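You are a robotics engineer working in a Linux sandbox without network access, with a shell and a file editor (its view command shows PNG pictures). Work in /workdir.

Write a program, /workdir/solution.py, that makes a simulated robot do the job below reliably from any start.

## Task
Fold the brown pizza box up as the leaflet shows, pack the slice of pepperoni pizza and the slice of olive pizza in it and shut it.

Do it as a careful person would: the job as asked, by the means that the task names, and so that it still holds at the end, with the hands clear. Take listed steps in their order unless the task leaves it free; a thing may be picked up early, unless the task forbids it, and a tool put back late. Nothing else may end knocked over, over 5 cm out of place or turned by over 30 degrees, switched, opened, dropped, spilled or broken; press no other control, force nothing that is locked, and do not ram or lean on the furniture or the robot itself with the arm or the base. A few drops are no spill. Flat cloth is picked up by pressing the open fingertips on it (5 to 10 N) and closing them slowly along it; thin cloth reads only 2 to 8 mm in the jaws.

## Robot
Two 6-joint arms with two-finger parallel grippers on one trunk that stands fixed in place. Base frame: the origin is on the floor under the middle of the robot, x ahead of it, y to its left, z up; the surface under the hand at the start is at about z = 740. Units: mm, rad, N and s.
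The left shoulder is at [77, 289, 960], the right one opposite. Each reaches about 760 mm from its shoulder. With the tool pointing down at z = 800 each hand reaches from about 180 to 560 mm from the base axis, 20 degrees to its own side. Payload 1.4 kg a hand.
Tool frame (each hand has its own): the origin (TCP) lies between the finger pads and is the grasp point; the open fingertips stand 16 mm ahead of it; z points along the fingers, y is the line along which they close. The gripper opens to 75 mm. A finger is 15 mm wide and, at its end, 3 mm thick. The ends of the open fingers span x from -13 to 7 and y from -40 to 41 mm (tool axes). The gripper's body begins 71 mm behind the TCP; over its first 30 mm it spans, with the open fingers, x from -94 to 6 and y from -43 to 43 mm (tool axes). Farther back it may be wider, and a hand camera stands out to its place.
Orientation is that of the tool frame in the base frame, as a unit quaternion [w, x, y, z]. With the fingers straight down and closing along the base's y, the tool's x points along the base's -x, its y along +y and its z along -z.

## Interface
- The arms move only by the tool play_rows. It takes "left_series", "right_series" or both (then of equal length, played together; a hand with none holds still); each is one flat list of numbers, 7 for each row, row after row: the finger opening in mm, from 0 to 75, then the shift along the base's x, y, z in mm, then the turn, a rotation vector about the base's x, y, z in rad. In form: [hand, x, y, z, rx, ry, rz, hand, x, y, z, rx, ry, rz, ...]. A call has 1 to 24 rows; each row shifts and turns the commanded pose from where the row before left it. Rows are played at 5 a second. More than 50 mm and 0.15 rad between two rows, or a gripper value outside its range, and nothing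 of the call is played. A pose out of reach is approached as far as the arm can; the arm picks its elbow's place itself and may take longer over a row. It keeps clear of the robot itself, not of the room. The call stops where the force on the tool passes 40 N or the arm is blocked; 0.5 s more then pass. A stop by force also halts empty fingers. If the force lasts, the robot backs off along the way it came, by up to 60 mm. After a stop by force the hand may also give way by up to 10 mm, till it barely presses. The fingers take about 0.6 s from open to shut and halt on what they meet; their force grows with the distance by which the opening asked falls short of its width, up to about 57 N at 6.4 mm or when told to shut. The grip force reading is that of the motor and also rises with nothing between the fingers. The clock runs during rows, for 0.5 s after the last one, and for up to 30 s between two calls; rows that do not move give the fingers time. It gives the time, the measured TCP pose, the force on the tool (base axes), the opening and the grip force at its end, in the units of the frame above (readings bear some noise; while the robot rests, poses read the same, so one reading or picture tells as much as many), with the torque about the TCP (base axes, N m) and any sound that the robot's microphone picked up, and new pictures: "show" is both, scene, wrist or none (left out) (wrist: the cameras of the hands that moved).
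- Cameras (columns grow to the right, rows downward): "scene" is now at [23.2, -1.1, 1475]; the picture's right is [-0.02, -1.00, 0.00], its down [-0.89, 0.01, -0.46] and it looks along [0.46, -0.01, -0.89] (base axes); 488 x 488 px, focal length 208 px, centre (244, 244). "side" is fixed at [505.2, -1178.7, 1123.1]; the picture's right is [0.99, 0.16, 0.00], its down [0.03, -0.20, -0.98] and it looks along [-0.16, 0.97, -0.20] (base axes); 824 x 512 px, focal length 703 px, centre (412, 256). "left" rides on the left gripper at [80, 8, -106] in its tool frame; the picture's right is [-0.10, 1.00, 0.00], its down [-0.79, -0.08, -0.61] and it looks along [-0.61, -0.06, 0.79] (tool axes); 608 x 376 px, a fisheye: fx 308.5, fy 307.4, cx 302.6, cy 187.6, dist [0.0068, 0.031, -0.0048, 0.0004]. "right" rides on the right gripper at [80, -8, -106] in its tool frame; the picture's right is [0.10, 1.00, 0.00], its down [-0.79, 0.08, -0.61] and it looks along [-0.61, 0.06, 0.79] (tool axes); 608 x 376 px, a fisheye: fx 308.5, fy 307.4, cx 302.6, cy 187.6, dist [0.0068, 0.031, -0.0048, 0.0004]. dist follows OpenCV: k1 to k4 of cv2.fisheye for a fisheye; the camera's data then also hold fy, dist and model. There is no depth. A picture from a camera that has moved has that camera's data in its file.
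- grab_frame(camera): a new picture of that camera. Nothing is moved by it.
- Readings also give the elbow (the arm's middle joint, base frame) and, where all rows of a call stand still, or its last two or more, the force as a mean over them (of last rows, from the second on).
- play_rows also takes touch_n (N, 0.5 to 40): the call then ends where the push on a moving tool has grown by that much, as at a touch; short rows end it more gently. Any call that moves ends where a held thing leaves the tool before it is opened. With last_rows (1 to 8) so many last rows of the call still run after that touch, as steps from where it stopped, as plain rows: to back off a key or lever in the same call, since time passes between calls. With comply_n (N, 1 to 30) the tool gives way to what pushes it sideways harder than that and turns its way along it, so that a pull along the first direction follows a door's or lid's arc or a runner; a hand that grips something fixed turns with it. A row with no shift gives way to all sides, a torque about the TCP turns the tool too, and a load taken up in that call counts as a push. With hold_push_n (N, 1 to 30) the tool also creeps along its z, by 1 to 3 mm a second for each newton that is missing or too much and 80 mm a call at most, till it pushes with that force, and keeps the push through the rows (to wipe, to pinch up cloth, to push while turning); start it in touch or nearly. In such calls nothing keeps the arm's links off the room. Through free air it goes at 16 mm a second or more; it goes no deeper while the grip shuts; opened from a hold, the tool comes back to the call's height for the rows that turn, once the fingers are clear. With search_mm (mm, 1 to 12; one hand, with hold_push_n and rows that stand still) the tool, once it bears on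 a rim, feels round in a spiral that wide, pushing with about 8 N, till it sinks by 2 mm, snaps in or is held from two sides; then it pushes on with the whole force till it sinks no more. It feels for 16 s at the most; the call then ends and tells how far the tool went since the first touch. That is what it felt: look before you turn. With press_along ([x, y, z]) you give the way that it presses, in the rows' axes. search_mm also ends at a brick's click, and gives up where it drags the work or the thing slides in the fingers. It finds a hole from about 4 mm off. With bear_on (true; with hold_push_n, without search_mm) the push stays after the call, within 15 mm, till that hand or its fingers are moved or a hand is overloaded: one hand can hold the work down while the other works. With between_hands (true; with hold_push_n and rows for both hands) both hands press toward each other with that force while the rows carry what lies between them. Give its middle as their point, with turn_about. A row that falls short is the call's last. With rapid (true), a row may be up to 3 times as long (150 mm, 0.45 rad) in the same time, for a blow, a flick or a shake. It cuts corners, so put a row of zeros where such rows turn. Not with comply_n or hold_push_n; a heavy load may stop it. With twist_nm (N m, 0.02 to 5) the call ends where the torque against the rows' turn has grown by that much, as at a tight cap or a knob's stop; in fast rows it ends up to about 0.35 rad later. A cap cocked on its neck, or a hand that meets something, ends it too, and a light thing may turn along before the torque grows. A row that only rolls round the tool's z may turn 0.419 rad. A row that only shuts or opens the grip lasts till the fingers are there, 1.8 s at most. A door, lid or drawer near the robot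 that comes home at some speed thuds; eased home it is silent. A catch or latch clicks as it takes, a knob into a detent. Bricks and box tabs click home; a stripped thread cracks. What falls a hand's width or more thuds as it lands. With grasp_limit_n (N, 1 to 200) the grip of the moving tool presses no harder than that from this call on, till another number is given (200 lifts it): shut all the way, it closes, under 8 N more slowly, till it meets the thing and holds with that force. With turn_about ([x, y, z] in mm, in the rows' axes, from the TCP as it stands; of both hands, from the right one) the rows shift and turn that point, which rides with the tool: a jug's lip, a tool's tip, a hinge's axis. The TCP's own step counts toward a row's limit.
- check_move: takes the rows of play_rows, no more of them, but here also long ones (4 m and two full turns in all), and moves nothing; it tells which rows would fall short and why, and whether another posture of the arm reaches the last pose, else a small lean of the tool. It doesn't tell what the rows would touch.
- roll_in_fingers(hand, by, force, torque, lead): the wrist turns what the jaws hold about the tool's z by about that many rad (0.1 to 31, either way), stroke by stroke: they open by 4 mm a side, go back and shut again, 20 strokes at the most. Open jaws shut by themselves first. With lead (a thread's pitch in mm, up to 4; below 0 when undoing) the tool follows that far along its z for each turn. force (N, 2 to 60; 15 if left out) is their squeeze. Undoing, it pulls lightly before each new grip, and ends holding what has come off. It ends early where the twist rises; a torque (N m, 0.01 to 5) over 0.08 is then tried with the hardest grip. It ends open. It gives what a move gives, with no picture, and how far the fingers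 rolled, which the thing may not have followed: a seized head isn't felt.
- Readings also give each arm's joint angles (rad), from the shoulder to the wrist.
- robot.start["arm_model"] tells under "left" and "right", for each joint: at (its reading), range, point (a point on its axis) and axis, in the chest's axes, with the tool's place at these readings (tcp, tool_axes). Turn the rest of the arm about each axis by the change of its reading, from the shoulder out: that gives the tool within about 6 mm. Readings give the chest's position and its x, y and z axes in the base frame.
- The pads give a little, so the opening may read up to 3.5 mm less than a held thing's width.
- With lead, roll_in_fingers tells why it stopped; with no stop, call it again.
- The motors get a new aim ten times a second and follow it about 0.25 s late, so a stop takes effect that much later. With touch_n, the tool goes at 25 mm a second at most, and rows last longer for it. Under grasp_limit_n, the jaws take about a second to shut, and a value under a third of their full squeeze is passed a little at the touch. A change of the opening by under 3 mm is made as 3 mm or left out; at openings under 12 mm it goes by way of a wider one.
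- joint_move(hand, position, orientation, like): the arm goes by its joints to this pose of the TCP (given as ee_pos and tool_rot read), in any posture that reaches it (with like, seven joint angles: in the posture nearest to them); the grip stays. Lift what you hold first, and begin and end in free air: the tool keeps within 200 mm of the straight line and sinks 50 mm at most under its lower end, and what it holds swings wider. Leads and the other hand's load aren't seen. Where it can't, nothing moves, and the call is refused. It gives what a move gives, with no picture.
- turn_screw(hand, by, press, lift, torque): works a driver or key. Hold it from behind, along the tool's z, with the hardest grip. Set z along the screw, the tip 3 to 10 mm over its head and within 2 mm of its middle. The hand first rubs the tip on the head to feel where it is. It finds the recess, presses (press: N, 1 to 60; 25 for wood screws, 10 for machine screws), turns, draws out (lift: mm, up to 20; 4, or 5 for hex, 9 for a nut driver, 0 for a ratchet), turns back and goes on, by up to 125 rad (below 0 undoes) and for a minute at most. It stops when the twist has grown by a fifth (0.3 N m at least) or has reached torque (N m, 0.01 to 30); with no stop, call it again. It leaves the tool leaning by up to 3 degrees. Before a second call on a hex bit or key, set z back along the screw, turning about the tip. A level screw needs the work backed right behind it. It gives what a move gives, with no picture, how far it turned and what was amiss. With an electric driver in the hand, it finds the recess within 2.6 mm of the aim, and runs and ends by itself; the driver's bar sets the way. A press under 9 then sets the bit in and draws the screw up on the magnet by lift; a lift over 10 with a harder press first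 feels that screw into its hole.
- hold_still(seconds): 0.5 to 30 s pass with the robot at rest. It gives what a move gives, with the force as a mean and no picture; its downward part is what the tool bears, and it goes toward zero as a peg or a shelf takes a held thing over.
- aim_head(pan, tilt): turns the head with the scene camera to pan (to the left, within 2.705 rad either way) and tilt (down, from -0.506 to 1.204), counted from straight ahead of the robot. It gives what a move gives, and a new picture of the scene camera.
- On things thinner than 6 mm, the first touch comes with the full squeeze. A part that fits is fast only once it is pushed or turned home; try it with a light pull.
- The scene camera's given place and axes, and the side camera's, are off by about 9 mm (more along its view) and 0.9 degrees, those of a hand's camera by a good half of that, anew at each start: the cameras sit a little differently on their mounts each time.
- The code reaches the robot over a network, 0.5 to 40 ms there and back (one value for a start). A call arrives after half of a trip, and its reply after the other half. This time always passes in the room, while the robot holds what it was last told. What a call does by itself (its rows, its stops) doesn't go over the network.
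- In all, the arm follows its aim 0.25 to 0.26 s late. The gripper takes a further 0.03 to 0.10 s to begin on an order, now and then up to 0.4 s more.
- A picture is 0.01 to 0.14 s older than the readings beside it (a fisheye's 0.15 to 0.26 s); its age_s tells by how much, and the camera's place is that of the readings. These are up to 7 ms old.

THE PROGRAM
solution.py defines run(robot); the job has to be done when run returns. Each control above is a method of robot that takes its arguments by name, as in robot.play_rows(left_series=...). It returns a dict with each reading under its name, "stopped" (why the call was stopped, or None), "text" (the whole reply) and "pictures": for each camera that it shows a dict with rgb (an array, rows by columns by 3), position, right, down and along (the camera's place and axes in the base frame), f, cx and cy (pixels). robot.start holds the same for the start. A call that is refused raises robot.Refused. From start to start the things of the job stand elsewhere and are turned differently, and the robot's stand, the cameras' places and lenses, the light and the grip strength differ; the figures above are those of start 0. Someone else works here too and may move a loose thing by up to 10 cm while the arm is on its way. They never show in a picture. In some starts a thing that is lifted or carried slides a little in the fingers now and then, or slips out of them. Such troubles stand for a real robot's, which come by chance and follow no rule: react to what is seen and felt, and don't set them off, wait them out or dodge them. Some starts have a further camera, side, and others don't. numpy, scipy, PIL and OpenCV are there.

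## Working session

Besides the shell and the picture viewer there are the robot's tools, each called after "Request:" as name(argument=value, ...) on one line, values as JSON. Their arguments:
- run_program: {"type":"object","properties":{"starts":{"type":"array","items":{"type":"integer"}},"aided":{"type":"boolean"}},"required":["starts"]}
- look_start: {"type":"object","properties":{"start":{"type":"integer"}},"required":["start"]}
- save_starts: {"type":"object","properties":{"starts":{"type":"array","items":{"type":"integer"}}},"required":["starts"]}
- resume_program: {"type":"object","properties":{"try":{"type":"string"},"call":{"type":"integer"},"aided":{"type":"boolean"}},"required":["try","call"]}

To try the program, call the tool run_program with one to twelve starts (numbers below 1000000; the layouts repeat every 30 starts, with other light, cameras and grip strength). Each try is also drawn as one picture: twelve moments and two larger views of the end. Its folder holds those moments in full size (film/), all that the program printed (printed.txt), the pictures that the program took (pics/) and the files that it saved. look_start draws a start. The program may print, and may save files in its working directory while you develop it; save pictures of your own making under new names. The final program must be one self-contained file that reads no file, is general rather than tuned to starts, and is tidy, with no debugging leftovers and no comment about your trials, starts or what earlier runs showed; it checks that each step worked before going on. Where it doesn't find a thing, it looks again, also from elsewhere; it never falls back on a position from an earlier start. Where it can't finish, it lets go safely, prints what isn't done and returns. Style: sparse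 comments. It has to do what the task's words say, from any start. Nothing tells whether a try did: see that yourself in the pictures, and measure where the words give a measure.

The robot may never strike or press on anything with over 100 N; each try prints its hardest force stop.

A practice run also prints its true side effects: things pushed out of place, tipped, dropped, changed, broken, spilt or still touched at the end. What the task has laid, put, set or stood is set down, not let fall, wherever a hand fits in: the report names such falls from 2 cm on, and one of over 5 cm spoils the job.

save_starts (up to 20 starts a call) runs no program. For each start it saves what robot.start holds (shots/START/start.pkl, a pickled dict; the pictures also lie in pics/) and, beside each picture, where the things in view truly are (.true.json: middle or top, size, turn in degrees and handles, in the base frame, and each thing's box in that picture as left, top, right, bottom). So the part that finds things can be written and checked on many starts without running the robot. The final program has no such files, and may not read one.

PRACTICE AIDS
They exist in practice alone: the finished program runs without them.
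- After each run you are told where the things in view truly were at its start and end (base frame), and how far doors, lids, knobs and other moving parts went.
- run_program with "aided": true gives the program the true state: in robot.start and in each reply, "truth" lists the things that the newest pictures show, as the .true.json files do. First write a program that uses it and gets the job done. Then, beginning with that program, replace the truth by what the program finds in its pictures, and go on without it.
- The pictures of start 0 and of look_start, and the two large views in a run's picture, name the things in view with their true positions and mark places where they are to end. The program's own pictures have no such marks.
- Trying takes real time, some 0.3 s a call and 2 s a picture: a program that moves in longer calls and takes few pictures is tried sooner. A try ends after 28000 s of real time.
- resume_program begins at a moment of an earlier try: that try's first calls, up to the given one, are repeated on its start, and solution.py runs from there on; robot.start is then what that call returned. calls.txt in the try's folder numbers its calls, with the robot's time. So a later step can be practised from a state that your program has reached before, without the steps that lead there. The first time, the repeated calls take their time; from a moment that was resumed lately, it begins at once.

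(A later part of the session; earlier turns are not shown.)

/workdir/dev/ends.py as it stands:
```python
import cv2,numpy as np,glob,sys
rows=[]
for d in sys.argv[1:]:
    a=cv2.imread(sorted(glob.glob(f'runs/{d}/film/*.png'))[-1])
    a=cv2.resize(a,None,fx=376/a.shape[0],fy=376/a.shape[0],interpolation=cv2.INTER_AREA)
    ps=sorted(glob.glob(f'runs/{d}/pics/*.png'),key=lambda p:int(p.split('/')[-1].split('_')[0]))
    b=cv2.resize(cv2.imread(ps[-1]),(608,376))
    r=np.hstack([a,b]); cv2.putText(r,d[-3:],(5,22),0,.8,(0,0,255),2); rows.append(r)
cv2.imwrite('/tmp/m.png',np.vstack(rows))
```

View /tmp/m.png

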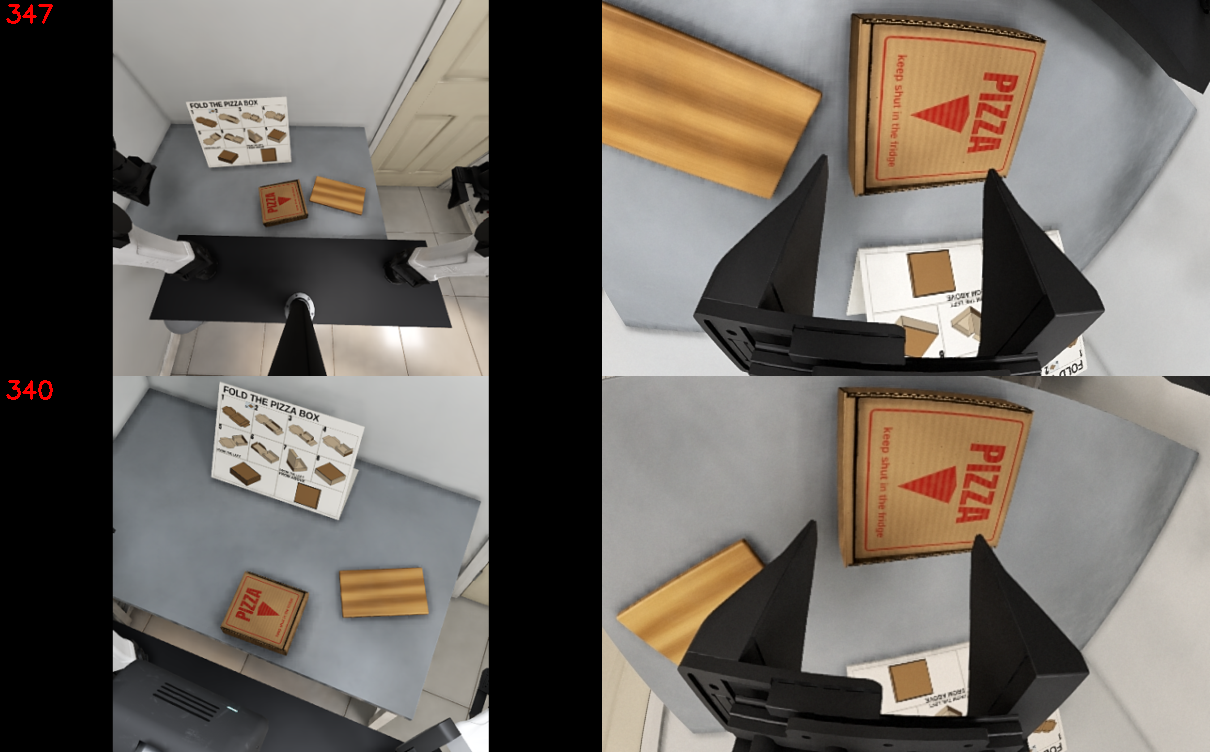

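Request:
run_program(starts=[348,349,350,351,352,353])

```text
start 348: the program ran to its end; ended at 1971 s after 879 calls; force stops 3, the hardest at 40 N; side effects: none; picture: runs/142_start348/film.png
truly, at the start (base frame, mm): brown pizza box middle [485.0, 266.0, 741.0], turned 3.0 degrees; slice of pepperoni pizza middle [534.0, -118.0, 761.0], turned 172.0 degrees; brown pizza box inside top [485.0, 268.0, 743.0], turned 3.0 degrees; slice of olive pizza middle [641.0, -112.0, 761.0], turned -6.0 degrees; brown pizza box left side middle [375.0, 262.0, 741.0], turned to 0.0 degrees (shut 90.0, open 0.0); brown pizza box left front ear middle [380.0, 144.0, 741.0], turned to -0.0 degrees (shut 90.0, open 0.0); brown pizza box left back ear middle [370.0, 377.0, 741.0], turned to 0.0 degrees (shut 90.0, open 0.0); brown pizza box front wall middle [490.0, 151.0, 741.0], turned to -0.0 degrees (shut 90.0, open 0.0); brown pizza box back wall middle [480.0, 382.0, 741.0], turned to -0.0 degrees (shut 90.0, open 0.0); brown pizza box wall top middle [492.0, 123.0, 741.0], turned to -0.0 degrees (shut 90.0, open 0.0); brown pizza box inner wall middle [493.0, 97.0, 741.0], turned to 0.0 degrees (shut 90.0, open 0.0); brown pizza box left lid wing middle [374.0, 491.0, 741.0], turned to 0.0 degrees (shut 90.0, open 0.0); brown pizza box right side middle [596.0, 271.0, 741.0], turned to 0.0 degrees (shut 90.0, open 0.0); brown pizza box lid middle [475.0, 493.0, 741.0], turned to 0.0 degrees (shut 90.0, open 0.0); brown pizza box right front ear middle [601.0, 154.0, 741.0], turned to -0.0 degrees (shut 90.0, open 0.0); brown pizza box right back ear middle [590.0, 387.0, 741.0], turned to 0.0 degrees (shut 90.0, open 0.0)
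truly, at the end (base frame, mm): brown pizza box middle [395.0, 71.0, 741.0], turned -3.0 degrees; slice of pepperoni pizza middle [357.0, 62.0, 752.0], turned -152.0 degrees; brown pizza box inside top [396.0, 73.0, 743.0], turned -3.0 degrees; slice of olive pizza middle [432.0, 69.0, 752.0], turned 28.0 degrees; brown pizza box left back ear middle [341.0, 163.0, 766.0], turned to 89.4 degrees (shut 90.0, open 0.0); brown pizza box back wall middle [400.0, 164.0, 766.0], turned to 87.5 degrees (shut 90.0, open 0.0); brown pizza box right back ear middle [459.0, 156.0, 765.0], turned to 89.4 degrees (shut 90.0, open 0.0)
truly, parts that move: brown pizza box left side turns from 90 (shut) to 0 (open) degrees: 0 at the start, 0 to 133.4 on the way, 89.6 at the end; brown pizza box left front ear turns from 90 (shut) to 0 (open) degrees: -0 at the start, -0 to 171.6 on the way, 89.6 at the end; brown pizza box left back ear turns from 90 (shut) to 0 (open) degrees: 0 at the start, 0 to 172 on the way, 89.4 at the end; brown pizza box front wall turns from 90 (shut) to 0 (open) degrees: -0 at the start, -0 to 91 on the way, 89.4 at the end; brown pizza box back wall turns from 90 (shut) to 0 (open) degrees: -0 at the start, -0.2 to 90.5 on the way, 87.5 at the end; brown pizza box wall top turns from 90 (shut) to 0 (open) degrees: -0 at the start, -0.2 to 98 on the way, 89.5 at the end; brown pizza box inner wall turns from 90 (shut) to 0 (open) degrees: 0 at the start, 0 to 108.6 on the way, 89.7 at the end; brown pizza box left lid wing turns from 90 (shut) to 0 (open) degrees: 0 at the start, 0 to 172 on the way, 92 at the end
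Trouble: stopped in row 22 (left hand): the force on the tool passed its limit at 40 N (the readings are from after the stop); the commanded pose is now the measured one
Trouble: stopped in row 5 (left hand): the force on the tool passed its limit at 40 N (the readings are from after the stop); the commanded pose is now the measured one
Trouble: the crease doesn't take
Trouble: stopped in row 14 (left hand): the force on the tool passed its limit at 40 N (the readings are from after the stop); the commanded pose is now the measured one
Trouble: the slice hangs loose
Trouble: the slice hangs loose
The box is folded, packed and shut.

start 349: the program ran to its end; ended at 1606 s after 763 calls; force stops 0; side effects: none; picture: runs/142_start349/film.png
truly, at the start (base frame, mm): brown pizza box middle [492.0, 319.0, 741.0], turned -15.0 degrees; slice of pepperoni pizza middle [543.0, -136.0, 761.0], turned -62.0 degrees; brown pizza box inside top [493.0, 321.0, 743.0], turned -15.0 degrees; slice of olive pizza middle [477.0, -52.0, 761.0], turned 120.0 degrees; brown pizza box left back ear middle [416.0, 459.0, 741.0], turned to 0.0 degrees (shut 90.0, open 0.0); brown pizza box left side middle [385.0, 348.0, 741.0], turned to 0.0 degrees (shut 90.0, open 0.0); brown pizza box left lid wing middle [455.0, 567.0, 741.0], turned to 0.0 degrees (shut 90.0, open 0.0); brown pizza box left front ear middle [355.0, 235.0, 741.0], turned to -0.0 degrees (shut 90.0, open 0.0); brown pizza box back wall middle [523.0, 431.0, 741.0], turned to -0.0 degrees (shut 90.0, open 0.0); brown pizza box lid middle [552.0, 537.0, 741.0], turned to 0.0 degrees (shut 90.0, open 0.0); wooden serving board middle [510.0, -94.0, 746.0], turned 38.0 degrees
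truly, at the end (base frame, mm): brown pizza box middle [392.0, 146.0, 741.0], turned 0.0 degrees; slice of pepperoni pizza middle [433.0, 158.0, 752.0], turned 32.0 degrees; brown pizza box inside top [392.0, 147.0, 743.0], turned 0.0 degrees; slice of olive pizza middle [358.0, 137.0, 752.0], turned -150.0 degrees; brown pizza box left back ear middle [332.0, 234.0, 766.0], turned to 89.4 degrees (shut 90.0, open 0.0); brown pizza box back wall middle [391.0, 238.0, 766.0], turned to 87.5 degrees (shut 90.0, open 0.0); brown pizza box right back ear middle [451.0, 235.0, 765.0], turned to 89.4 degrees (shut 90.0, open 0.0); brown pizza box left lid wing middle [310.0, 150.0, 767.0], turned to 92.3 degrees (shut 90.0, open 0.0); brown pizza box left side middle [305.0, 145.0, 766.0], turned to 89.8 degrees (shut 90.0, open 0.0); brown pizza box lid middle [392.0, 153.0, 786.0], turned to 94.7 degrees (shut 90.0, open 0.0)
truly, parts that move: brown pizza box left back ear turns from 90 (shut) to 0 (open) degrees: 0 at the start, 0 to 172 on the way, 89.4 at the end; brown pizza box left side turns from 90 (shut) to 0 (open) degrees: 0 at the start, 0 to 132.5 on the way, 89.8 at the end; brown pizza box left lid wing turns from 90 (shut) to 0 (open) degrees: 0 at the start, 0 to 172 on the way, 92.3 at the end; brown pizza box left front ear turns from 90 (shut) to 0 (open) degrees: -0 at the start, -0.1 to 172 on the way, 89.6 at the end; brown pizza box back wall turns from 90 (shut) to 0 (open) degrees: -0 at the start, -1 to 90.5 on the way, 87.5 at the end; brown pizza box lid turns from 90 (shut) to 0 (open) degrees: 0 at the start, -4.5 to 94.7 on the way, 94.7 at the end; brown pizza box front wall turns from 90 (shut) to 0 (open) degrees: -0 at the start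, -0.3 to 91 on the way, 89.4 at the end; brown pizza box wall top turns from 90 (shut) to 0 (open) degrees: -0 at the start, -0.2 to 97.8 on the way, 90.5 at the end
The box is folded, packed and shut.

start 350: the program ran to its end; ended at 1444 s after 664 calls; force stops 0; side effects: none; picture: runs/142_start350/film.png
truly, at the start (base frame, mm): brown pizza box middle [428.0, 278.0, 741.0], turned 24.0 degrees; slice of pepperoni pizza middle [538.0, -174.0, 761.0], turned -99.0 degrees; brown pizza box inside top [427.0, 280.0, 743.0], turned 24.0 degrees; slice of olive pizza middle [535.0, -67.0, 761.0], turned 83.0 degrees; brown pizza box left side middle [326.0, 233.0, 741.0], turned to 0.0 degrees (shut 90.0, open 0.0); brown pizza box left front ear middle [374.0, 126.0, 741.0], turned to -0.0 degrees (shut 90.0, open 0.0); brown pizza box left back ear middle [280.0, 339.0, 741.0], turned to 0.0 degrees (shut 90.0, open 0.0); brown pizza box front wall middle [474.0, 172.0, 741.0], turned to -0.0 degrees (shut 90.0, open 0.0); brown pizza box wall top middle [485.0, 147.0, 741.0], turned to -0.0 degrees (shut 90.0, open 0.0); brown pizza box inner wall middle [496.0, 122.0, 741.0], turned to 0.0 degrees (shut 90.0, open 0.0); brown pizza box back wall middle [381.0, 384.0, 741.0], turned to -0.0 degrees (shut 90.0, open 0.0); brown pizza box left lid wing middle [243.0, 447.0, 741.0], turned to 0.0 degrees (shut 90.0, open 0.0); brown pizza box right side middle [529.0, 323.0, 741.0], turned to 0.0 degrees (shut 90.0, open 0.0); brown pizza box right front ear middle [576.0, 215.0, 741.0], turned to -0.0 degrees (shut 90.0, open 0.0); brown pizza box lid middle [336.0, 485.0, 741.0], turned to 0.0 degrees (shut 90.0, open 0.0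); brown pizza box right back ear middle [482.0, 428.0, 741.0], turned to 0.0 degrees (shut 90.0, open 0.0)
truly, at the end (base frame, mm): brown pizza box middle [321.0, 115.0, 741.0], turned 9.0 degrees; slice of pepperoni pizza middle [322.0, 150.0, 752.0], turned -110.0 degrees; brown pizza box inside top [321.0, 117.0, 743.0], turned 9.0 degrees; slice of olive pizza middle [322.0, 76.0, 752.0], turned 69.0 degrees; brown pizza box back wall middle [306.0, 207.0, 766.0], turned to 87.5 degrees (shut 90.0, open 0.0); brown pizza box left back ear middle [248.0, 193.0, 766.0], turned to 89.5 degrees (shut 90.0, open 0.0); brown pizza box right back ear middle [366.0, 212.0, 765.0], turned to 89.4 degrees (shut 90.0, open 0.0); brown pizza box lid middle [320.0, 122.0, 786.0], turned to 94.5 degrees (shut 90.0, open 0.0); brown pizza box left lid wing middle [240.0, 107.0, 768.0], turned to 93.1 degrees (shut 90.0, open 0.0); brown pizza box left side middle [236.0, 102.0, 766.0], turned to 89.6 degrees (shut 90.0, open 0.0); brown pizza box right lid wing middle [401.0, 133.0, 768.0], turned to 90.2 degrees (shut 90.0, open 0.0); brown pizza box right side middle [407.0, 129.0, 766.0], turned to 90.1 degrees (shut 90.0, open 0.0)
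truly, parts that move: brown pizza box left side turns from 90 (shut) to 0 (open) degrees: 0 at the start, 0 to 135 on the way, 89.6 at the end; brown pizza box left front ear turns from 90 (shut) to 0 (open) degrees: -0 at the start, -1.4 to 172 on the way, 89.6 at the end; brown pizza box left back ear turns from 90 (shut) to 0 (open) degrees: 0 at the start, -1.4 to 171.9 on the way, 89.5 at the end; brown pizza box front wall turns from 90 (shut) to 0 (open) degrees: -0 at the start, -0.1 to 90.8 on the way, 89.4 at the end; brown pizza box wall top turns from 90 (shut) to 0 (open) degrees: -0 at the start, -0.3 to 98.1 on the way, 89.5 at the end; brown pizza box inner wall turns from 90 (shut) to 0 (open) degrees: 0 at the start, 0 to 108.9 on the way, 89.7 at the end; brown pizza box back wall turns from 90 (shut) to 0 (open) degrees: -0 at the start, -0.3 to 90.5 on the way, 87.5 at the end; brown pizza box left lid wing turns from 90 (shut) to 0 (open) degrees: 0 at the start, 0 to 172 on the way, 93.1 at the end
The box is folded, packed and shut.

start 351: the program ran to its end; ended at 1530 s after 688 calls; force stops 0; side effects: none; picture: runs/142_start351/film.png
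truly, at the start (base frame, mm): brown pizza box middle [496.0, 246.0, 741.0], turned -15.0 degrees; slice of pepperoni pizza middle [424.0, -86.0, 761.0], turned 162.0 degrees; brown pizza box inside top [497.0, 248.0, 743.0], turned -15.0 degrees; slice of olive pizza middle [530.0, -100.0, 761.0], turned -16.0 degrees; brown pizza box left side middle [389.0, 275.0, 741.0], turned to 0.0 degrees (shut 90.0, open 0.0); brown pizza box left front ear middle [359.0, 161.0, 741.0], turned to -0.0 degrees (shut 90.0, open 0.0); brown pizza box left back ear middle [419.0, 386.0, 741.0], turned to 0.0 degrees (shut 90.0, open 0.0); brown pizza box front wall middle [467.0, 134.0, 741.0], turned to -0.0 degrees (shut 90.0, open 0.0); brown pizza box wall top middle [459.0, 108.0, 741.0], turned to -0.0 degrees (shut 90.0, open 0.0); brown pizza box inner wall middle [453.0, 82.0, 741.0], turned to 0.0 degrees (shut 90.0, open 0.0); brown pizza box back wall middle [526.0, 358.0, 741.0], turned to -0.0 degrees (shut 90.0, open 0.0); brown pizza box right side middle [603.0, 218.0, 741.0], turned to 0.0 degrees (shut 90.0, open 0.0); brown pizza box right front ear middle [573.0, 104.0, 741.0], turned to -0.0 degrees (shut 90.0, open 0.0); brown pizza box left lid wing middle [458.0, 494.0, 741.0], turned to 0.0 degrees (shut 90.0, open 0.0); brown pizza box lid middle [554.0, 465.0, 741.0], turned to 0.0 degrees (shut 90.0, open 0.0); brown pizza box right back ear middle [633.0, 329.0, 741.0], turned to 0.0 degrees (shut 90.0, open 0.0)
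truly, at the end (base frame, mm): brown pizza box middle [341.0, 102.0, 741.0], turned -1.0 degrees; slice of pepperoni pizza middle [336.0, 64.0, 752.0], turned 58.0 degrees; brown pizza box inside top [341.0, 103.0, 743.0], turned -1.0 degrees; slice of olive pizza middle [378.0, 112.0, 752.0], turned 29.0 degrees; brown pizza box left back ear middle [284.0, 192.0, 766.0], turned to 89.4 degrees (shut 90.0, open 0.0); brown pizza box back wall middle [344.0, 194.0, 766.0], turned to 87.5 degrees (shut 90.0, open 0.0); brown pizza box right back ear middle [403.0, 189.0, 766.0], turned to 89.4 degrees (shut 90.0, open 0.0); brown pizza box left lid wing middle [261.0, 108.0, 767.0], turned to 93.3 degrees (shut 90.0, open 0.0); brown pizza box lid middle [342.0, 109.0, 786.0], turned to 94.7 degrees (shut 90.0, open 0.0); brown pizza box left side middle [255.0, 104.0, 766.0], turned to 89.6 degrees (shut 90.0, open 0.0)
truly, parts that move: brown pizza box left side turns from 90 (shut) to 0 (open) degrees: 0 at the start, 0 to 135.3 on the way, 89.6 at the end; brown pizza box left front ear turns from 90 (shut) to 0 (open) degrees: -0 at the start, -1.6 to 172 on the way, 89.6 at the end; brown pizza box left back ear turns from 90 (shut) to 0 (open) degrees: 0 at the start, -1.6 to 172 on the way, 89.4 at the end; brown pizza box front wall turns from 90 (shut) to 0 (open) degrees: -0 at the start, -0.5 to 91.3 on the way, 89.4 at the end; brown pizza box wall top turns from 90 (shut) to 0 (open) degrees: -0 at the start, -0.2 to 94.3 on the way, 89.4 at the end; brown pizza box inner wall turns from 90 (shut) to 0 (open) degrees: 0 at the start, 0 to 109.6 on the way, 89.7 at the end; brown pizza box back wall turns from 90 (shut) to 0 (open) degrees: -0 at the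 start, -1.1 to 90.5 on the way, 87.5 at the end; brown pizza box right side turns from 90 (shut) to 0 (open) degrees: 0 at the start, 0 to 136.2 on the way, 89.9 at the end
The box is folded, packed and shut.

start 352: the program ran to its end; ended at 1561 s after 661 calls; force stops 0; side effects: none; picture: runs/142_start352/film.png
truly, at the start (base frame, mm): brown pizza box middle [331.0, 124.0, 741.0], turned 3.0 degrees; slice of pepperoni pizza middle [505.0, -343.0, 761.0], turned -105.0 degrees; brown pizza box inside top [330.0, 125.0, 743.0], turned 3.0 degrees; slice of olive pizza middle [513.0, -236.0, 761.0], turned 77.0 degrees; brown pizza box front wall middle [336.0, 8.0, 741.0], turned to -0.0 degrees (shut 90.0, open 0.0); brown pizza box left side middle [220.0, 119.0, 741.0], turned to 0.0 degrees (shut 90.0, open 0.0); brown pizza box wall top middle [337.0, -19.0, 741.0], turned to -0.0 degrees (shut 90.0, open 0.0); brown pizza box left front ear middle [225.0, 1.0, 741.0], turned to -0.0 degrees (shut 90.0, open 0.0); brown pizza box right side middle [441.0, 129.0, 741.0], turned to 0.0 degrees (shut 90.0, open 0.0); brown pizza box inner wall middle [338.0, -46.0, 741.0], turned to 0.0 degrees (shut 90.0, open 0.0); brown pizza box back wall middle [325.0, 239.0, 741.0], turned to -0.0 degrees (shut 90.0, open 0.0); brown pizza box right front ear middle [446.0, 11.0, 741.0], turned to -0.0 degrees (shut 90.0, open 0.0); brown pizza box left back ear middle [215.0, 234.0, 741.0], turned to 0.0 degrees (shut 90.0, open 0.0); brown pizza box right back ear middle [436.0, 244.0, 741.0], turned to 0.0 degrees (shut 90.0, open 0.0); brown pizza box lid middle [320.0, 350.0, 741.0], turned to 0.0 degrees (shut 90.0, open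 0.0); brown pizza box left lid wing middle [219.0, 348.0, 741.0], turned to 0.0 degrees (shut 90.0, open 0.0)
truly, at the end (base frame, mm): brown pizza box middle [345.0, 88.0, 741.0], turned -1.0 degrees; slice of pepperoni pizza middle [355.0, 131.0, 752.0], turned -122.0 degrees; brown pizza box inside top [345.0, 90.0, 743.0], turned -1.0 degrees; slice of olive pizza middle [342.0, 49.0, 752.0], turned 59.0 degrees; brown pizza box left back ear middle [286.0, 177.0, 766.0], turned to 89.7 degrees (shut 90.0, open 0.0); brown pizza box back wall middle [346.0, 181.0, 766.0], turned to 87.5 degrees (shut 90.0, open 0.0); wooden serving board middle [509.0, -290.0, 746.0], turned -5.0 degrees; brown pizza box right back ear middle [405.0, 175.0, 765.0], turned to 89.4 degrees (shut 90.0, open 0.0); brown pizza box left lid wing middle [263.0, 94.0, 767.0], turned to 89.8 degrees (shut 90.0, open 0.0)
truly, parts that move: brown pizza box front wall turns from 90 (shut) to 0 (open) degrees: -0 at the start, -0 to 90.9 on the way, 89.4 at the end; brown pizza box left side turns from 90 (shut) to 0 (open) degrees: 0 at the start, 0 to 137.6 on the way, 89.6 at the end; brown pizza box wall top turns from 90 (shut) to 0 (open) degrees: -0 at the start, -0.2 to 98.3 on the way, 90.2 at the end; brown pizza box left front ear turns from 90 (shut) to 0 (open) degrees: -0 at the start, -5.8 to 168.5 on the way, 89.6 at the end; brown pizza box right side turns from 90 (shut) to 0 (open) degrees: 0 at the start, 0 to 136.3 on the way, 90.3 at the end; brown pizza box inner wall turns from 90 (shut) to 0 (open) degrees: 0 at the start, 0 to 109 on the way, 88.9 at the end; brown pizza box back wall turns from 90 (shut) to 0 (open) degrees: -0 at the start, -1.1 to 90.5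 on the way, 87.5 at the end; brown pizza box right front ear turns from 90 (shut) to 0 (open) degrees: -0 at the start, -3.6 to 172 on the way, 89.6 at the end
The box is folded, packed and shut.

start 353: the program ran to its end; ended at 384 s after 186 calls; force stops 0; side effects: none; picture: runs/142_start353/film.png
truly, at the start (base frame, mm): brown pizza box middle [307.0, 163.0, 741.0], turned -5.0 degrees; slice of pepperoni pizza middle [392.0, -207.0, 761.0], turned -150.0 degrees; brown pizza box inside top [307.0, 165.0, 743.0], turned -5.0 degrees; slice of olive pizza middle [474.0, -137.0, 761.0], turned 32.0 degrees; brown pizza box back wall middle [316.0, 279.0, 741.0], turned to -0.0 degrees (shut 90.0, open 0.0); brown pizza box right side middle [417.0, 154.0, 741.0], turned to 0.0 degrees (shut 90.0, open 0.0); brown pizza box right back ear middle [426.0, 269.0, 741.0], turned to 0.0 degrees (shut 90.0, open 0.0); brown pizza box left side middle [196.0, 172.0, 741.0], turned to 0.0 degrees (shut 90.0, open 0.0); brown pizza box left back ear middle [206.0, 287.0, 741.0], turned to 0.0 degrees (shut 90.0, open 0.0); brown pizza box front wall middle [297.0, 48.0, 741.0], turned to -0.0 degrees (shut 90.0, open 0.0); brown pizza box lid middle [325.0, 389.0, 741.0], turned to 0.0 degrees (shut 90.0, open 0.0); brown pizza box right front ear middle [407.0, 37.0, 741.0], turned to -0.0 degrees (shut 90.0, open 0.0); brown pizza box right lid wing middle [426.0, 384.0, 741.0], turned to 0.0 degrees (shut 90.0, open 0.0); brown pizza box wall top middle [295.0, 21.0, 741.0], turned to -0.0 degrees (shut 90.0, open 0.0); brown pizza box left front ear middle [187.0, 55.0, 741.0], turned to -0.0 degrees (shut 90.0, open 0.0); brown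 pizza box left lid wing middle [225.0, 400.0, 741.0], turned to 0.0 degrees (shut 90.0, open 0.0)
truly, at the end (base frame, mm): brown pizza box middle [307.0, 163.0, 741.0], turned -5.0 degrees; slice of pepperoni pizza middle [392.0, -207.0, 761.0], turned -150.0 degrees; brown pizza box inside top [307.0, 165.0, 743.0], turned -5.0 degrees; slice of olive pizza middle [474.0, -137.0, 761.0], turned 32.0 degrees; brown pizza box left lid wing middle [225.0, 400.0, 741.0], turned to 0.0 degrees (shut 90.0, open 0.0); brown pizza box lid flap middle [334.0, 494.0, 741.0], turned to 0.0 degrees (shut 90.0, open 0.0); brown pizza box lid middle [325.0, 389.0, 741.0], turned to 0.0 degrees (shut 90.0, open 0.0); brown pizza box left back ear middle [206.0, 287.0, 741.0], turned to 0.0 degrees (shut 90.0, open 0.0); brown pizza box right lid wing middle [426.0, 384.0, 741.0], turned to 0.0 degrees (shut 90.0, open 0.0); brown pizza box back wall middle [316.0, 279.0, 741.0], turned to -0.0 degrees (shut 90.0, open 0.0); brown pizza box right back ear middle [426.0, 269.0, 741.0], turned to 0.0 degrees (shut 90.0, open 0.0); brown pizza box left side middle [196.0, 172.0, 741.0], turned to 0.0 degrees (shut 90.0, open 0.0); wooden serving board middle [433.0, -172.0, 746.0], turned -50.0 degrees; brown pizza box right side middle [417.0, 154.0, 741.0], turned to 0.0 degrees (shut 90.0, open 0.0)
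truly, parts that move: brown pizza box back wall turns from 90 (shut) to 0 (open) degrees: -0 at the start, -0 to -0 on the way, -0 at the end; brown pizza box right side turns from 90 (shut) to 0 (open) degrees: 0 at the start, 0 to 0 on the way, 0 at the end; brown pizza box right back ear turns from 90 (shut) to 0 (open) degrees: 0 at the start, 0 to 0 on the way, 0 at the end; brown pizza box left side turns from 90 (shut) to 0 (open) degrees: 0 at the start, 0 to 0 on the way, 0 at the end; brown pizza box left back ear turns from 90 (shut) to 0 (open) degrees: 0 at the start, 0 to 0 on the way, 0 at the end; brown pizza box front wall turns from 90 (shut) to 0 (open) degrees: -0 at the start, -0 to -0 on the way, -0 at the end; brown pizza box lid turns from 90 (shut) to 0 (open) degrees: 0 at the start, 0 to 0 on the way, 0 at the end; brown pizza box right front ear turns from 90 (shut) to 0 (open) degrees: -0 at the start, -0 to -0 on the way, -0 at the end
Not done: find the things; raise the side walls; make room for the front wall; fold the front ears in; fold the back ears in; roll the front wall over; press its tabs home; keep the back ears in; raise the lid's wings; raise the lid's flap; raise the back wall; pack the slices; shut the lid
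```

```bash
cd /workdir; python3 dev/ends.py 142_start348 142_start352; cat runs/142_start353/printed.txt; ls runs/142_start353/pics | grep png | tr '\n' ' '; cut -c1-110 runs/142_start353/calls.txt | head -60; grep -n "def " src/g_job.py | head -30
```

```text
Not done: find the things; raise the side walls; make room for the front wall; fold the front ears in; fold the back ears in; roll the front wall over; press its tabs home; keep the back ears in; raise the lid's wings; raise the lid's flap; raise the back wall; pack the slices; shut the lid
000_left.png 000_right.png 000_scene.png 000_side.png 003_scene.png 006_left.png 011_left.png 015_left.png 018_left.png 022_left.png 029_left.png 036_right.png 041_right.png 045_right.png 049_right.png 053_right.png 057_right.png 061_scene.png 062_scene.png 065_left.png 070_left.png 073_left.png 077_left.png 080_left.png 087_left.png 093_right.png 098_right.png 101_right.png 105_right.png 108_right.png 112_right.png 116_scene.png 117_scene.png 120_left.png 125_left.png 128_left.png 131_left.png 135_left.png 141_left.png 147_right.png 151_right.png 155_right.png 158_right.png 162_right.png 165_right.png 169_scene.png 170_scene.png 173_left.png 177_left.png 181_left.png 184_left.png 187_left.png 193_left.png 198_right.png 203_right.png 206_right.png 209_right.png 213_right.png 216_right.png 219_scene.png 1 3.0 s play_rows
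2 4.4 s play_rows
3 4.4 s grab_frame
4 7.6 s play_rows
5 8.5 s play_rows
6 8.5 s grab_frame
7 14.5 s play_rows
8 15.4 s play_rows
9 16.3 s play_rows
10 16.3 s grab_frame
11 19.2 s play_rows
12 20.1 s play_rows
13 20.1 s grab_frame
14 23.9 s play_rows
15 24.9 s play_rows
16 24.9 s grab_frame
17 28.2 s play_rows
18 29.1 s play_rows
19 29.2 s grab_frame
20 35.0 s play_rows
21 40.3 s play_rows
22 41.6 s play_rows
23 42.5 s play_rows
24 42.5 s grab_frame
25 48.3 s play_rows
26 51.3 s play_rows
27 55.2 s play_rows
28 56.1 s play_rows
29 56.1 s grab_frame
30 62.2 s play_rows
31 63.1 s play_rows
32 64.1 s play_rows
33 64.1 s grab_frame
34 68.4 s play_rows
35 69.3 s play_rows
36 69.3 s grab_frame
37 74.8 s play_rows
38 75.7 s play_rows
39 75.7 s grab_frame
40 81.2 s play_rows
41 82.1 s play_rows
42 82.1 s grab_frame
43 87.4 s play_rows
44 88.3 s play_rows
45 88.3 s grab_frame
46 94.2 s play_rows
47 97.9 s play_rows
48 97.9 s grab_frame
49 99.6 s grab_frame
50 102.8 s play_rows
51 103.8 s play_rows
52 103.8 s grab_frame
53 109.8 s play_rows
54 110.7 s play_rows
55 111.7 s play_rows
56 111.7 s grab_frame
57 114.5 s play_rows
58 115.5 s play_rows
59 115.5 s grab_frame
60 119.3 s play_rows
18:def room_in_box(places):
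23:def fingers_fit(place):
28:def free_berths(taken):
44:    def __init__(self, robot):
49:    def track(self, view, hinges=(), held=False):
52:    def still_picture(self, arm):
57:    def box_picture(self, arm):
68:    def glance(self, arm, *hinges, held=False):
71:    def look(self, arm, *hinges):
82:    def viewpoint(self, arm, spot, place=None, unlike=(), distances=(110, 160)):
96:    def inspect(self, arm, spot, *hinges):
108:    def outcome(self, arm):
121:    def hand_for(self, place):
124:    def overview(self):
141:    def find_again(self):
142:        def examine():
161:    def survey(self):
187:    def note_surroundings(self, views):
192:    def check_surroundings(self, views):
197:    def prepare(self, *roles, enough=-7, **options):
211:    def carry(self, arm, way, path):
235:    def pinch(self, arm, way, wall, height, held=False):
255:    def crease(self, hinge, length, top, enough):
280:    def stroke(self, arm, way, length, angle, top, firm):
282:        def put(*where, rows=1, step=30, **forces):
338:    def hold_down(self, arm, way):
348:    def fold_ear(self, hinge, enough):
379:    def fold_front(self):
405:    def bear_down(self, holder, *force, rows=8):
408:    def lift_front(self, arm, holder, way):
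```

View /tmp/m.png

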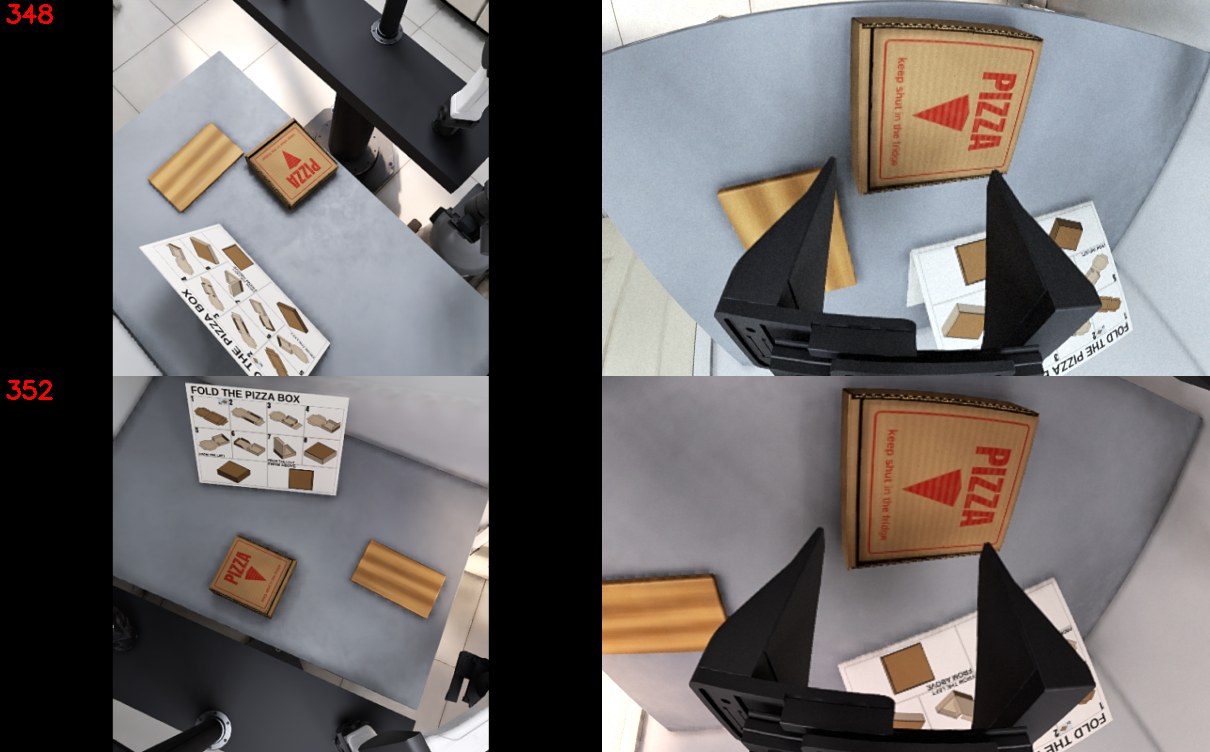

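View /workdir/runs/142_start353/film.png

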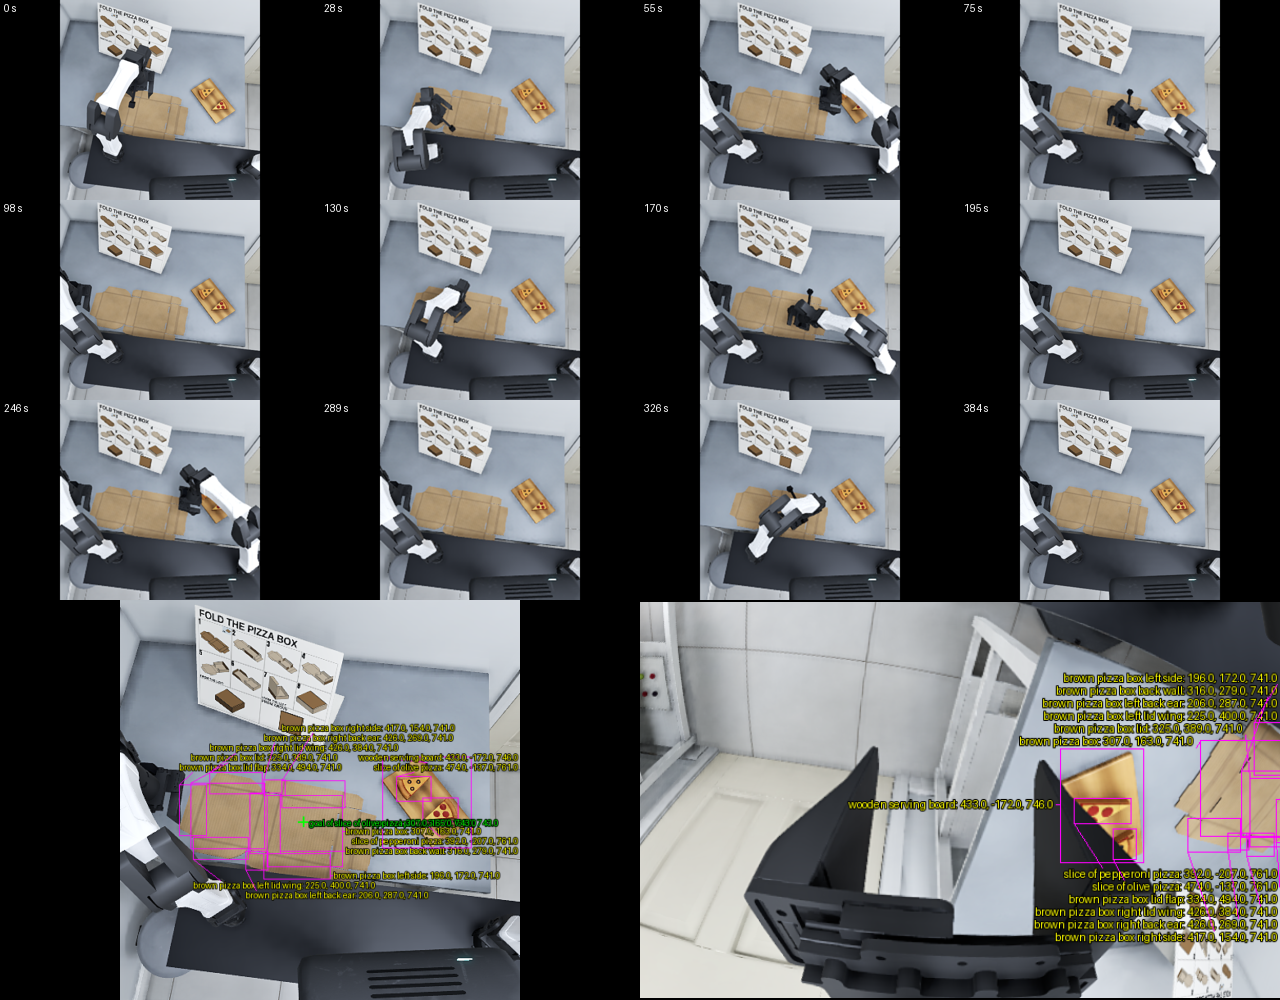

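```bash
cd /workdir; sed -n 40,197p src/g_job.py; cat src/z_run.py | sed -n 1,80p; cat dev/sc.py; cat dev/sc4.py
```

```text
class Job(Rig):
    """The steps of the job; each looks first, acts, and tells whether it has worked."""

    def __init__(self, robot):
        super().__init__(robot)
        self.planner, self.lowered, self.outcomes = Planner(self), False, ()
        self.walls, self.laid, self.slices, self.board, self.leaflet = [], set(), {}, None, None

    def track(self, view, hinges=(), held=False):
        return self.box.locate(view, hinges, held) > 0.3

    def still_picture(self, arm):
        arm.wait(2)
        self.play()
        return self.picture(arm.side)

    def box_picture(self, arm):
        """A hand's picture, in which other things of the card's colour are marked, too."""
        view = self.still_picture(arm)
        board = grid((-82, 0, 82), range(-132, 133, 66), (0, 22))
        view.paint(view.free, placed(self.board, board), 0)
        if arm.load:
            (p, r), grip = arm.pose(), arm.load[0]
            rim = np.vstack([SLICE_RIM * vec(1.3, 1.2, 1) + height * Z for height in (-8, 24)])
            view.paint(view.free, p + (rim - grip.p) @ grip.r @ r.T, 0)
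        return view

    def glance(self, arm, *hinges, held=False):
        return self.track(self.box_picture(arm), hinges, held)

    def look(self, arm, *hinges):
        """Check on the box; where the picture shows too little of it, also from elsewhere."""
        before, posture, opening = self.box.place, arm.q_plan, arm.opening
        if not self.glance(arm, *hinges):
            self.inspect(arm, within(before, arm.pose()[0]) * vec(0.7, 0.7, 0) + 20 * Z, *hinges)
        if apart(before, self.box.place) > 40:
            raise Failed("the box has moved")
        if arm.q_plan is not posture:
            arm.grip(opening)
            self.travel(arm, posture)

    def viewpoint(self, arm, spot, place=None, unlike=(), distances=(110, 160)):
        """Bring a hand's camera over a spot, in a posture near the present one or unlike some."""
        ways = Viewer.ways(spot, distances)
        marks, q = self.planner.rate(arm, ways, self.box.place if place is None else place)
        marks += np.minimum(self.room(arm, q[:, 0]), 0) * 3
        if len(unlike):
            marks += 12 * np.min([norm((q[:, 0] - old) * vec(1, 1, 1, 1, 2, 0.6), axis=1)
                                  for old in unlike], 0)
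        else:
            marks -= 3 * norm(q[:, 0] - arm.q, axis=1)
        if marks.max() < -60:
            raise OutOfReach(f"the {arm.side} camera can't get near")
        self.visit(arm, ways[marks.argmax()].pose, place)

    def inspect(self, arm, spot, *hinges):
        tried = []
        for _ in range(3):
            if arm.load:
                arm.shift(40 * Z, step=14)
            else:
                self.viewpoint(arm, spot, unlike=tried)
            if self.glance(arm, *hinges):
                return
            tried.append(arm.q)
        raise Failed("the box can't be made out")

    def outcome(self, arm):
        """Look which of its possible outcomes a move has had."""
        tried = []
        self.box.loosen(3)
        for _ in range(4):
            self.viewpoint(arm, vec(0, -40, 35), unlike=tried)
            state = self.box.recognise(self.box_picture(arm), self.outcomes, len(tried) < 2)
            if state:
                self.outcomes = ()
                return state
            tried.append(arm.q)
        raise Failed("the box can't be made out")

    def hand_for(self, place):
        return min(self.arms.values(), key=lambda arm: norm(arm.chain.foot[:2] - place[:2]))

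    def overview(self):
        """A scene picture with the arms out of the way, and the box's place in it."""
        for arm in self.arms.values():
            self.park(arm)
        for pan, tilt in ((0.4, 1.1), (-0.4, 1.1), (0, 0.9), (0, 1.1)):
            scene, likely = self.picture("scene"), []
            for place, mark in find_box(scene, self.box.folds):
                found = self.box.confirm(scene, place)
                if found is not None:
                    return scene, found
                likely += [place] * int(mark > 0.33)
            if likely:
                return scene, likely[0]
            with suppress(self.robot.Refused, AttributeError):
                self.robot.aim_head(pan=pan, tilt=tilt)
        raise Failed("the box isn't in sight")

    def find_again(self):
        def examine():
            arm = self.hand_for(self.box.place)
            self.park(self.other(arm))
            if self.outcomes:
                self.outcome(arm)
            else:
                self.inspect(arm, 20 * Z)

        self.box.loosen(8)
        try:
            examine()
        except Failed:
            scene, place = self.overview()
            if abs(wrap(place[2] - self.box.place[2])) > 1:
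                place = self.box.place
            self.box.x[:3] = slide_to_fit(scene, place, self.box.folds, (), 126)
            self.box.loosen(15)
            examine()

    def survey(self):
        """Find the things, and learn each arm's errors from how its camera sees the flat blank."""
        self.box = Tracker(self.arms)
        scene, first = self.overview()
        self.box.x[:3] = first
        self.box.update(scene, first)
        self.note_surroundings([scene])
        views = []
        for arm in sorted(self.arms.values(), key=lambda arm: -arm.sign * first[1]):
            tried = []
            spots = sorted(grid([0], (-110, -30, 50, 130, 210), [0]),
                           key=lambda spot: norm(placed(first, spot[None]) - arm.chain.foot))
            for spot in (spots[0], spots[3], spots[1], spots[2], spots[0], spots[1]):
                with suppress(OutOfReach):
                    self.viewpoint(arm, spot, unlike=tried,
                                   distances=(90, 140) if tried else (190,))
                    view = self.box_picture(arm)
                    self.box.see_fingertips(view)
                    views += [view] * self.box.calibrate(view, 48 if tried else 98)
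                    tried.append(arm.q)
            self.park(arm)
        scene, last = self.overview()
        self.note_surroundings([scene, *views])
        fewest = min(sum(view.name == side for view in views) for side in self.arms)
        return len(views) > 6 and fewest > 2 and apart(last, self.box.place) < 12

    def note_surroundings(self, views):
        self.board, self.leaflet = None, None
        self.check_surroundings(views)
        self.edge = find_table_edge(views[0], self.box.place)

    def check_surroundings(self, views):
        self.board = find_board(views[0], self.box.frames(), self.board)[0]
        self.leaflet = find_leaflet(views, self.leaflet)[0]
        self.things = [leaflet_block(self.leaflet), *board_blocks(self.board)]

    def prepare(self, *roles, enough=-7, **options):
def run(robot):
    job = Job(robot)
    steps = list(job.steps())
    while steps and job.achieve(*steps[0][1:]):
        del steps[0]
    job.finish()
    if steps:
        print("Not done:", "; ".join(dict.fromkeys(step[0] for step in steps)))
    else:
        print("The box is folded, packed and shut.")
"""Scene pictures of final-build runs, arms parked: sc.py"""
exec(open('/workdir/dev/ev.py').read())
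def scene_of(run,start,name):
    f=Fake();f.start=pickle.load(open(f'/workdir/shots/{start}/start.pkl','rb'));job=Job(f)
    p=f'/workdir/runs/{run}_start{start}/pics/{name}_scene'
    f.pic=dict(json.load(open(p+'.json')),rgb=cv2.imread(p+'.png')[...,::-1].copy())
    for a in job.arms.values(): a.q=a.q_plan=PARKED
    return job,job.picture('scene')
exec(open('/workdir/dev/sc2.py').read())
from multiprocessing import Pool
def one(c):
    job,v,T=case(c);job.park=lambda a:None
    try: v,p=job.overview()
    except Failed: return c[:2],[999]*7
    job.box.x[:3]=p;job.box.update(v,p);job.note_surroundings([v])
    v2,last=job.overview();off=job.box.place-T['box'];b=job.board-T.get('board',np.zeros(3)*np.nan)-off
    lf=(job.leaflet-T['leaflet']-off) if 'leaflet' in T else np.zeros(3)*np.nan
    l=lf@turn(Z,job.leaflet[2])
    return c[:2],[apart(p,T['box']),apart(last,job.box.place),norm(b[:2]),deg(wrap(2*b[2])/2),l[0]+67,l[1],deg(wrap(lf[2]-np.pi/2))]
if __name__=='__main__':
    C=[c for c in cases() if eval(sys.argv[1])]
    R=Pool(2).map(one,C)
    for k in('real','hard'):
        A=np.array([r[1] for r in R if r[0][0]==k])
        if len(A): print(k,len(A),'\n',np.nanpercentile(A,[0,5,50,95,100],axis=0).T)
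    for c,o in R:
        if (np.abs(o)>[55,6,35,8,40,60,10]).any(): print(c,np.array(o))
```

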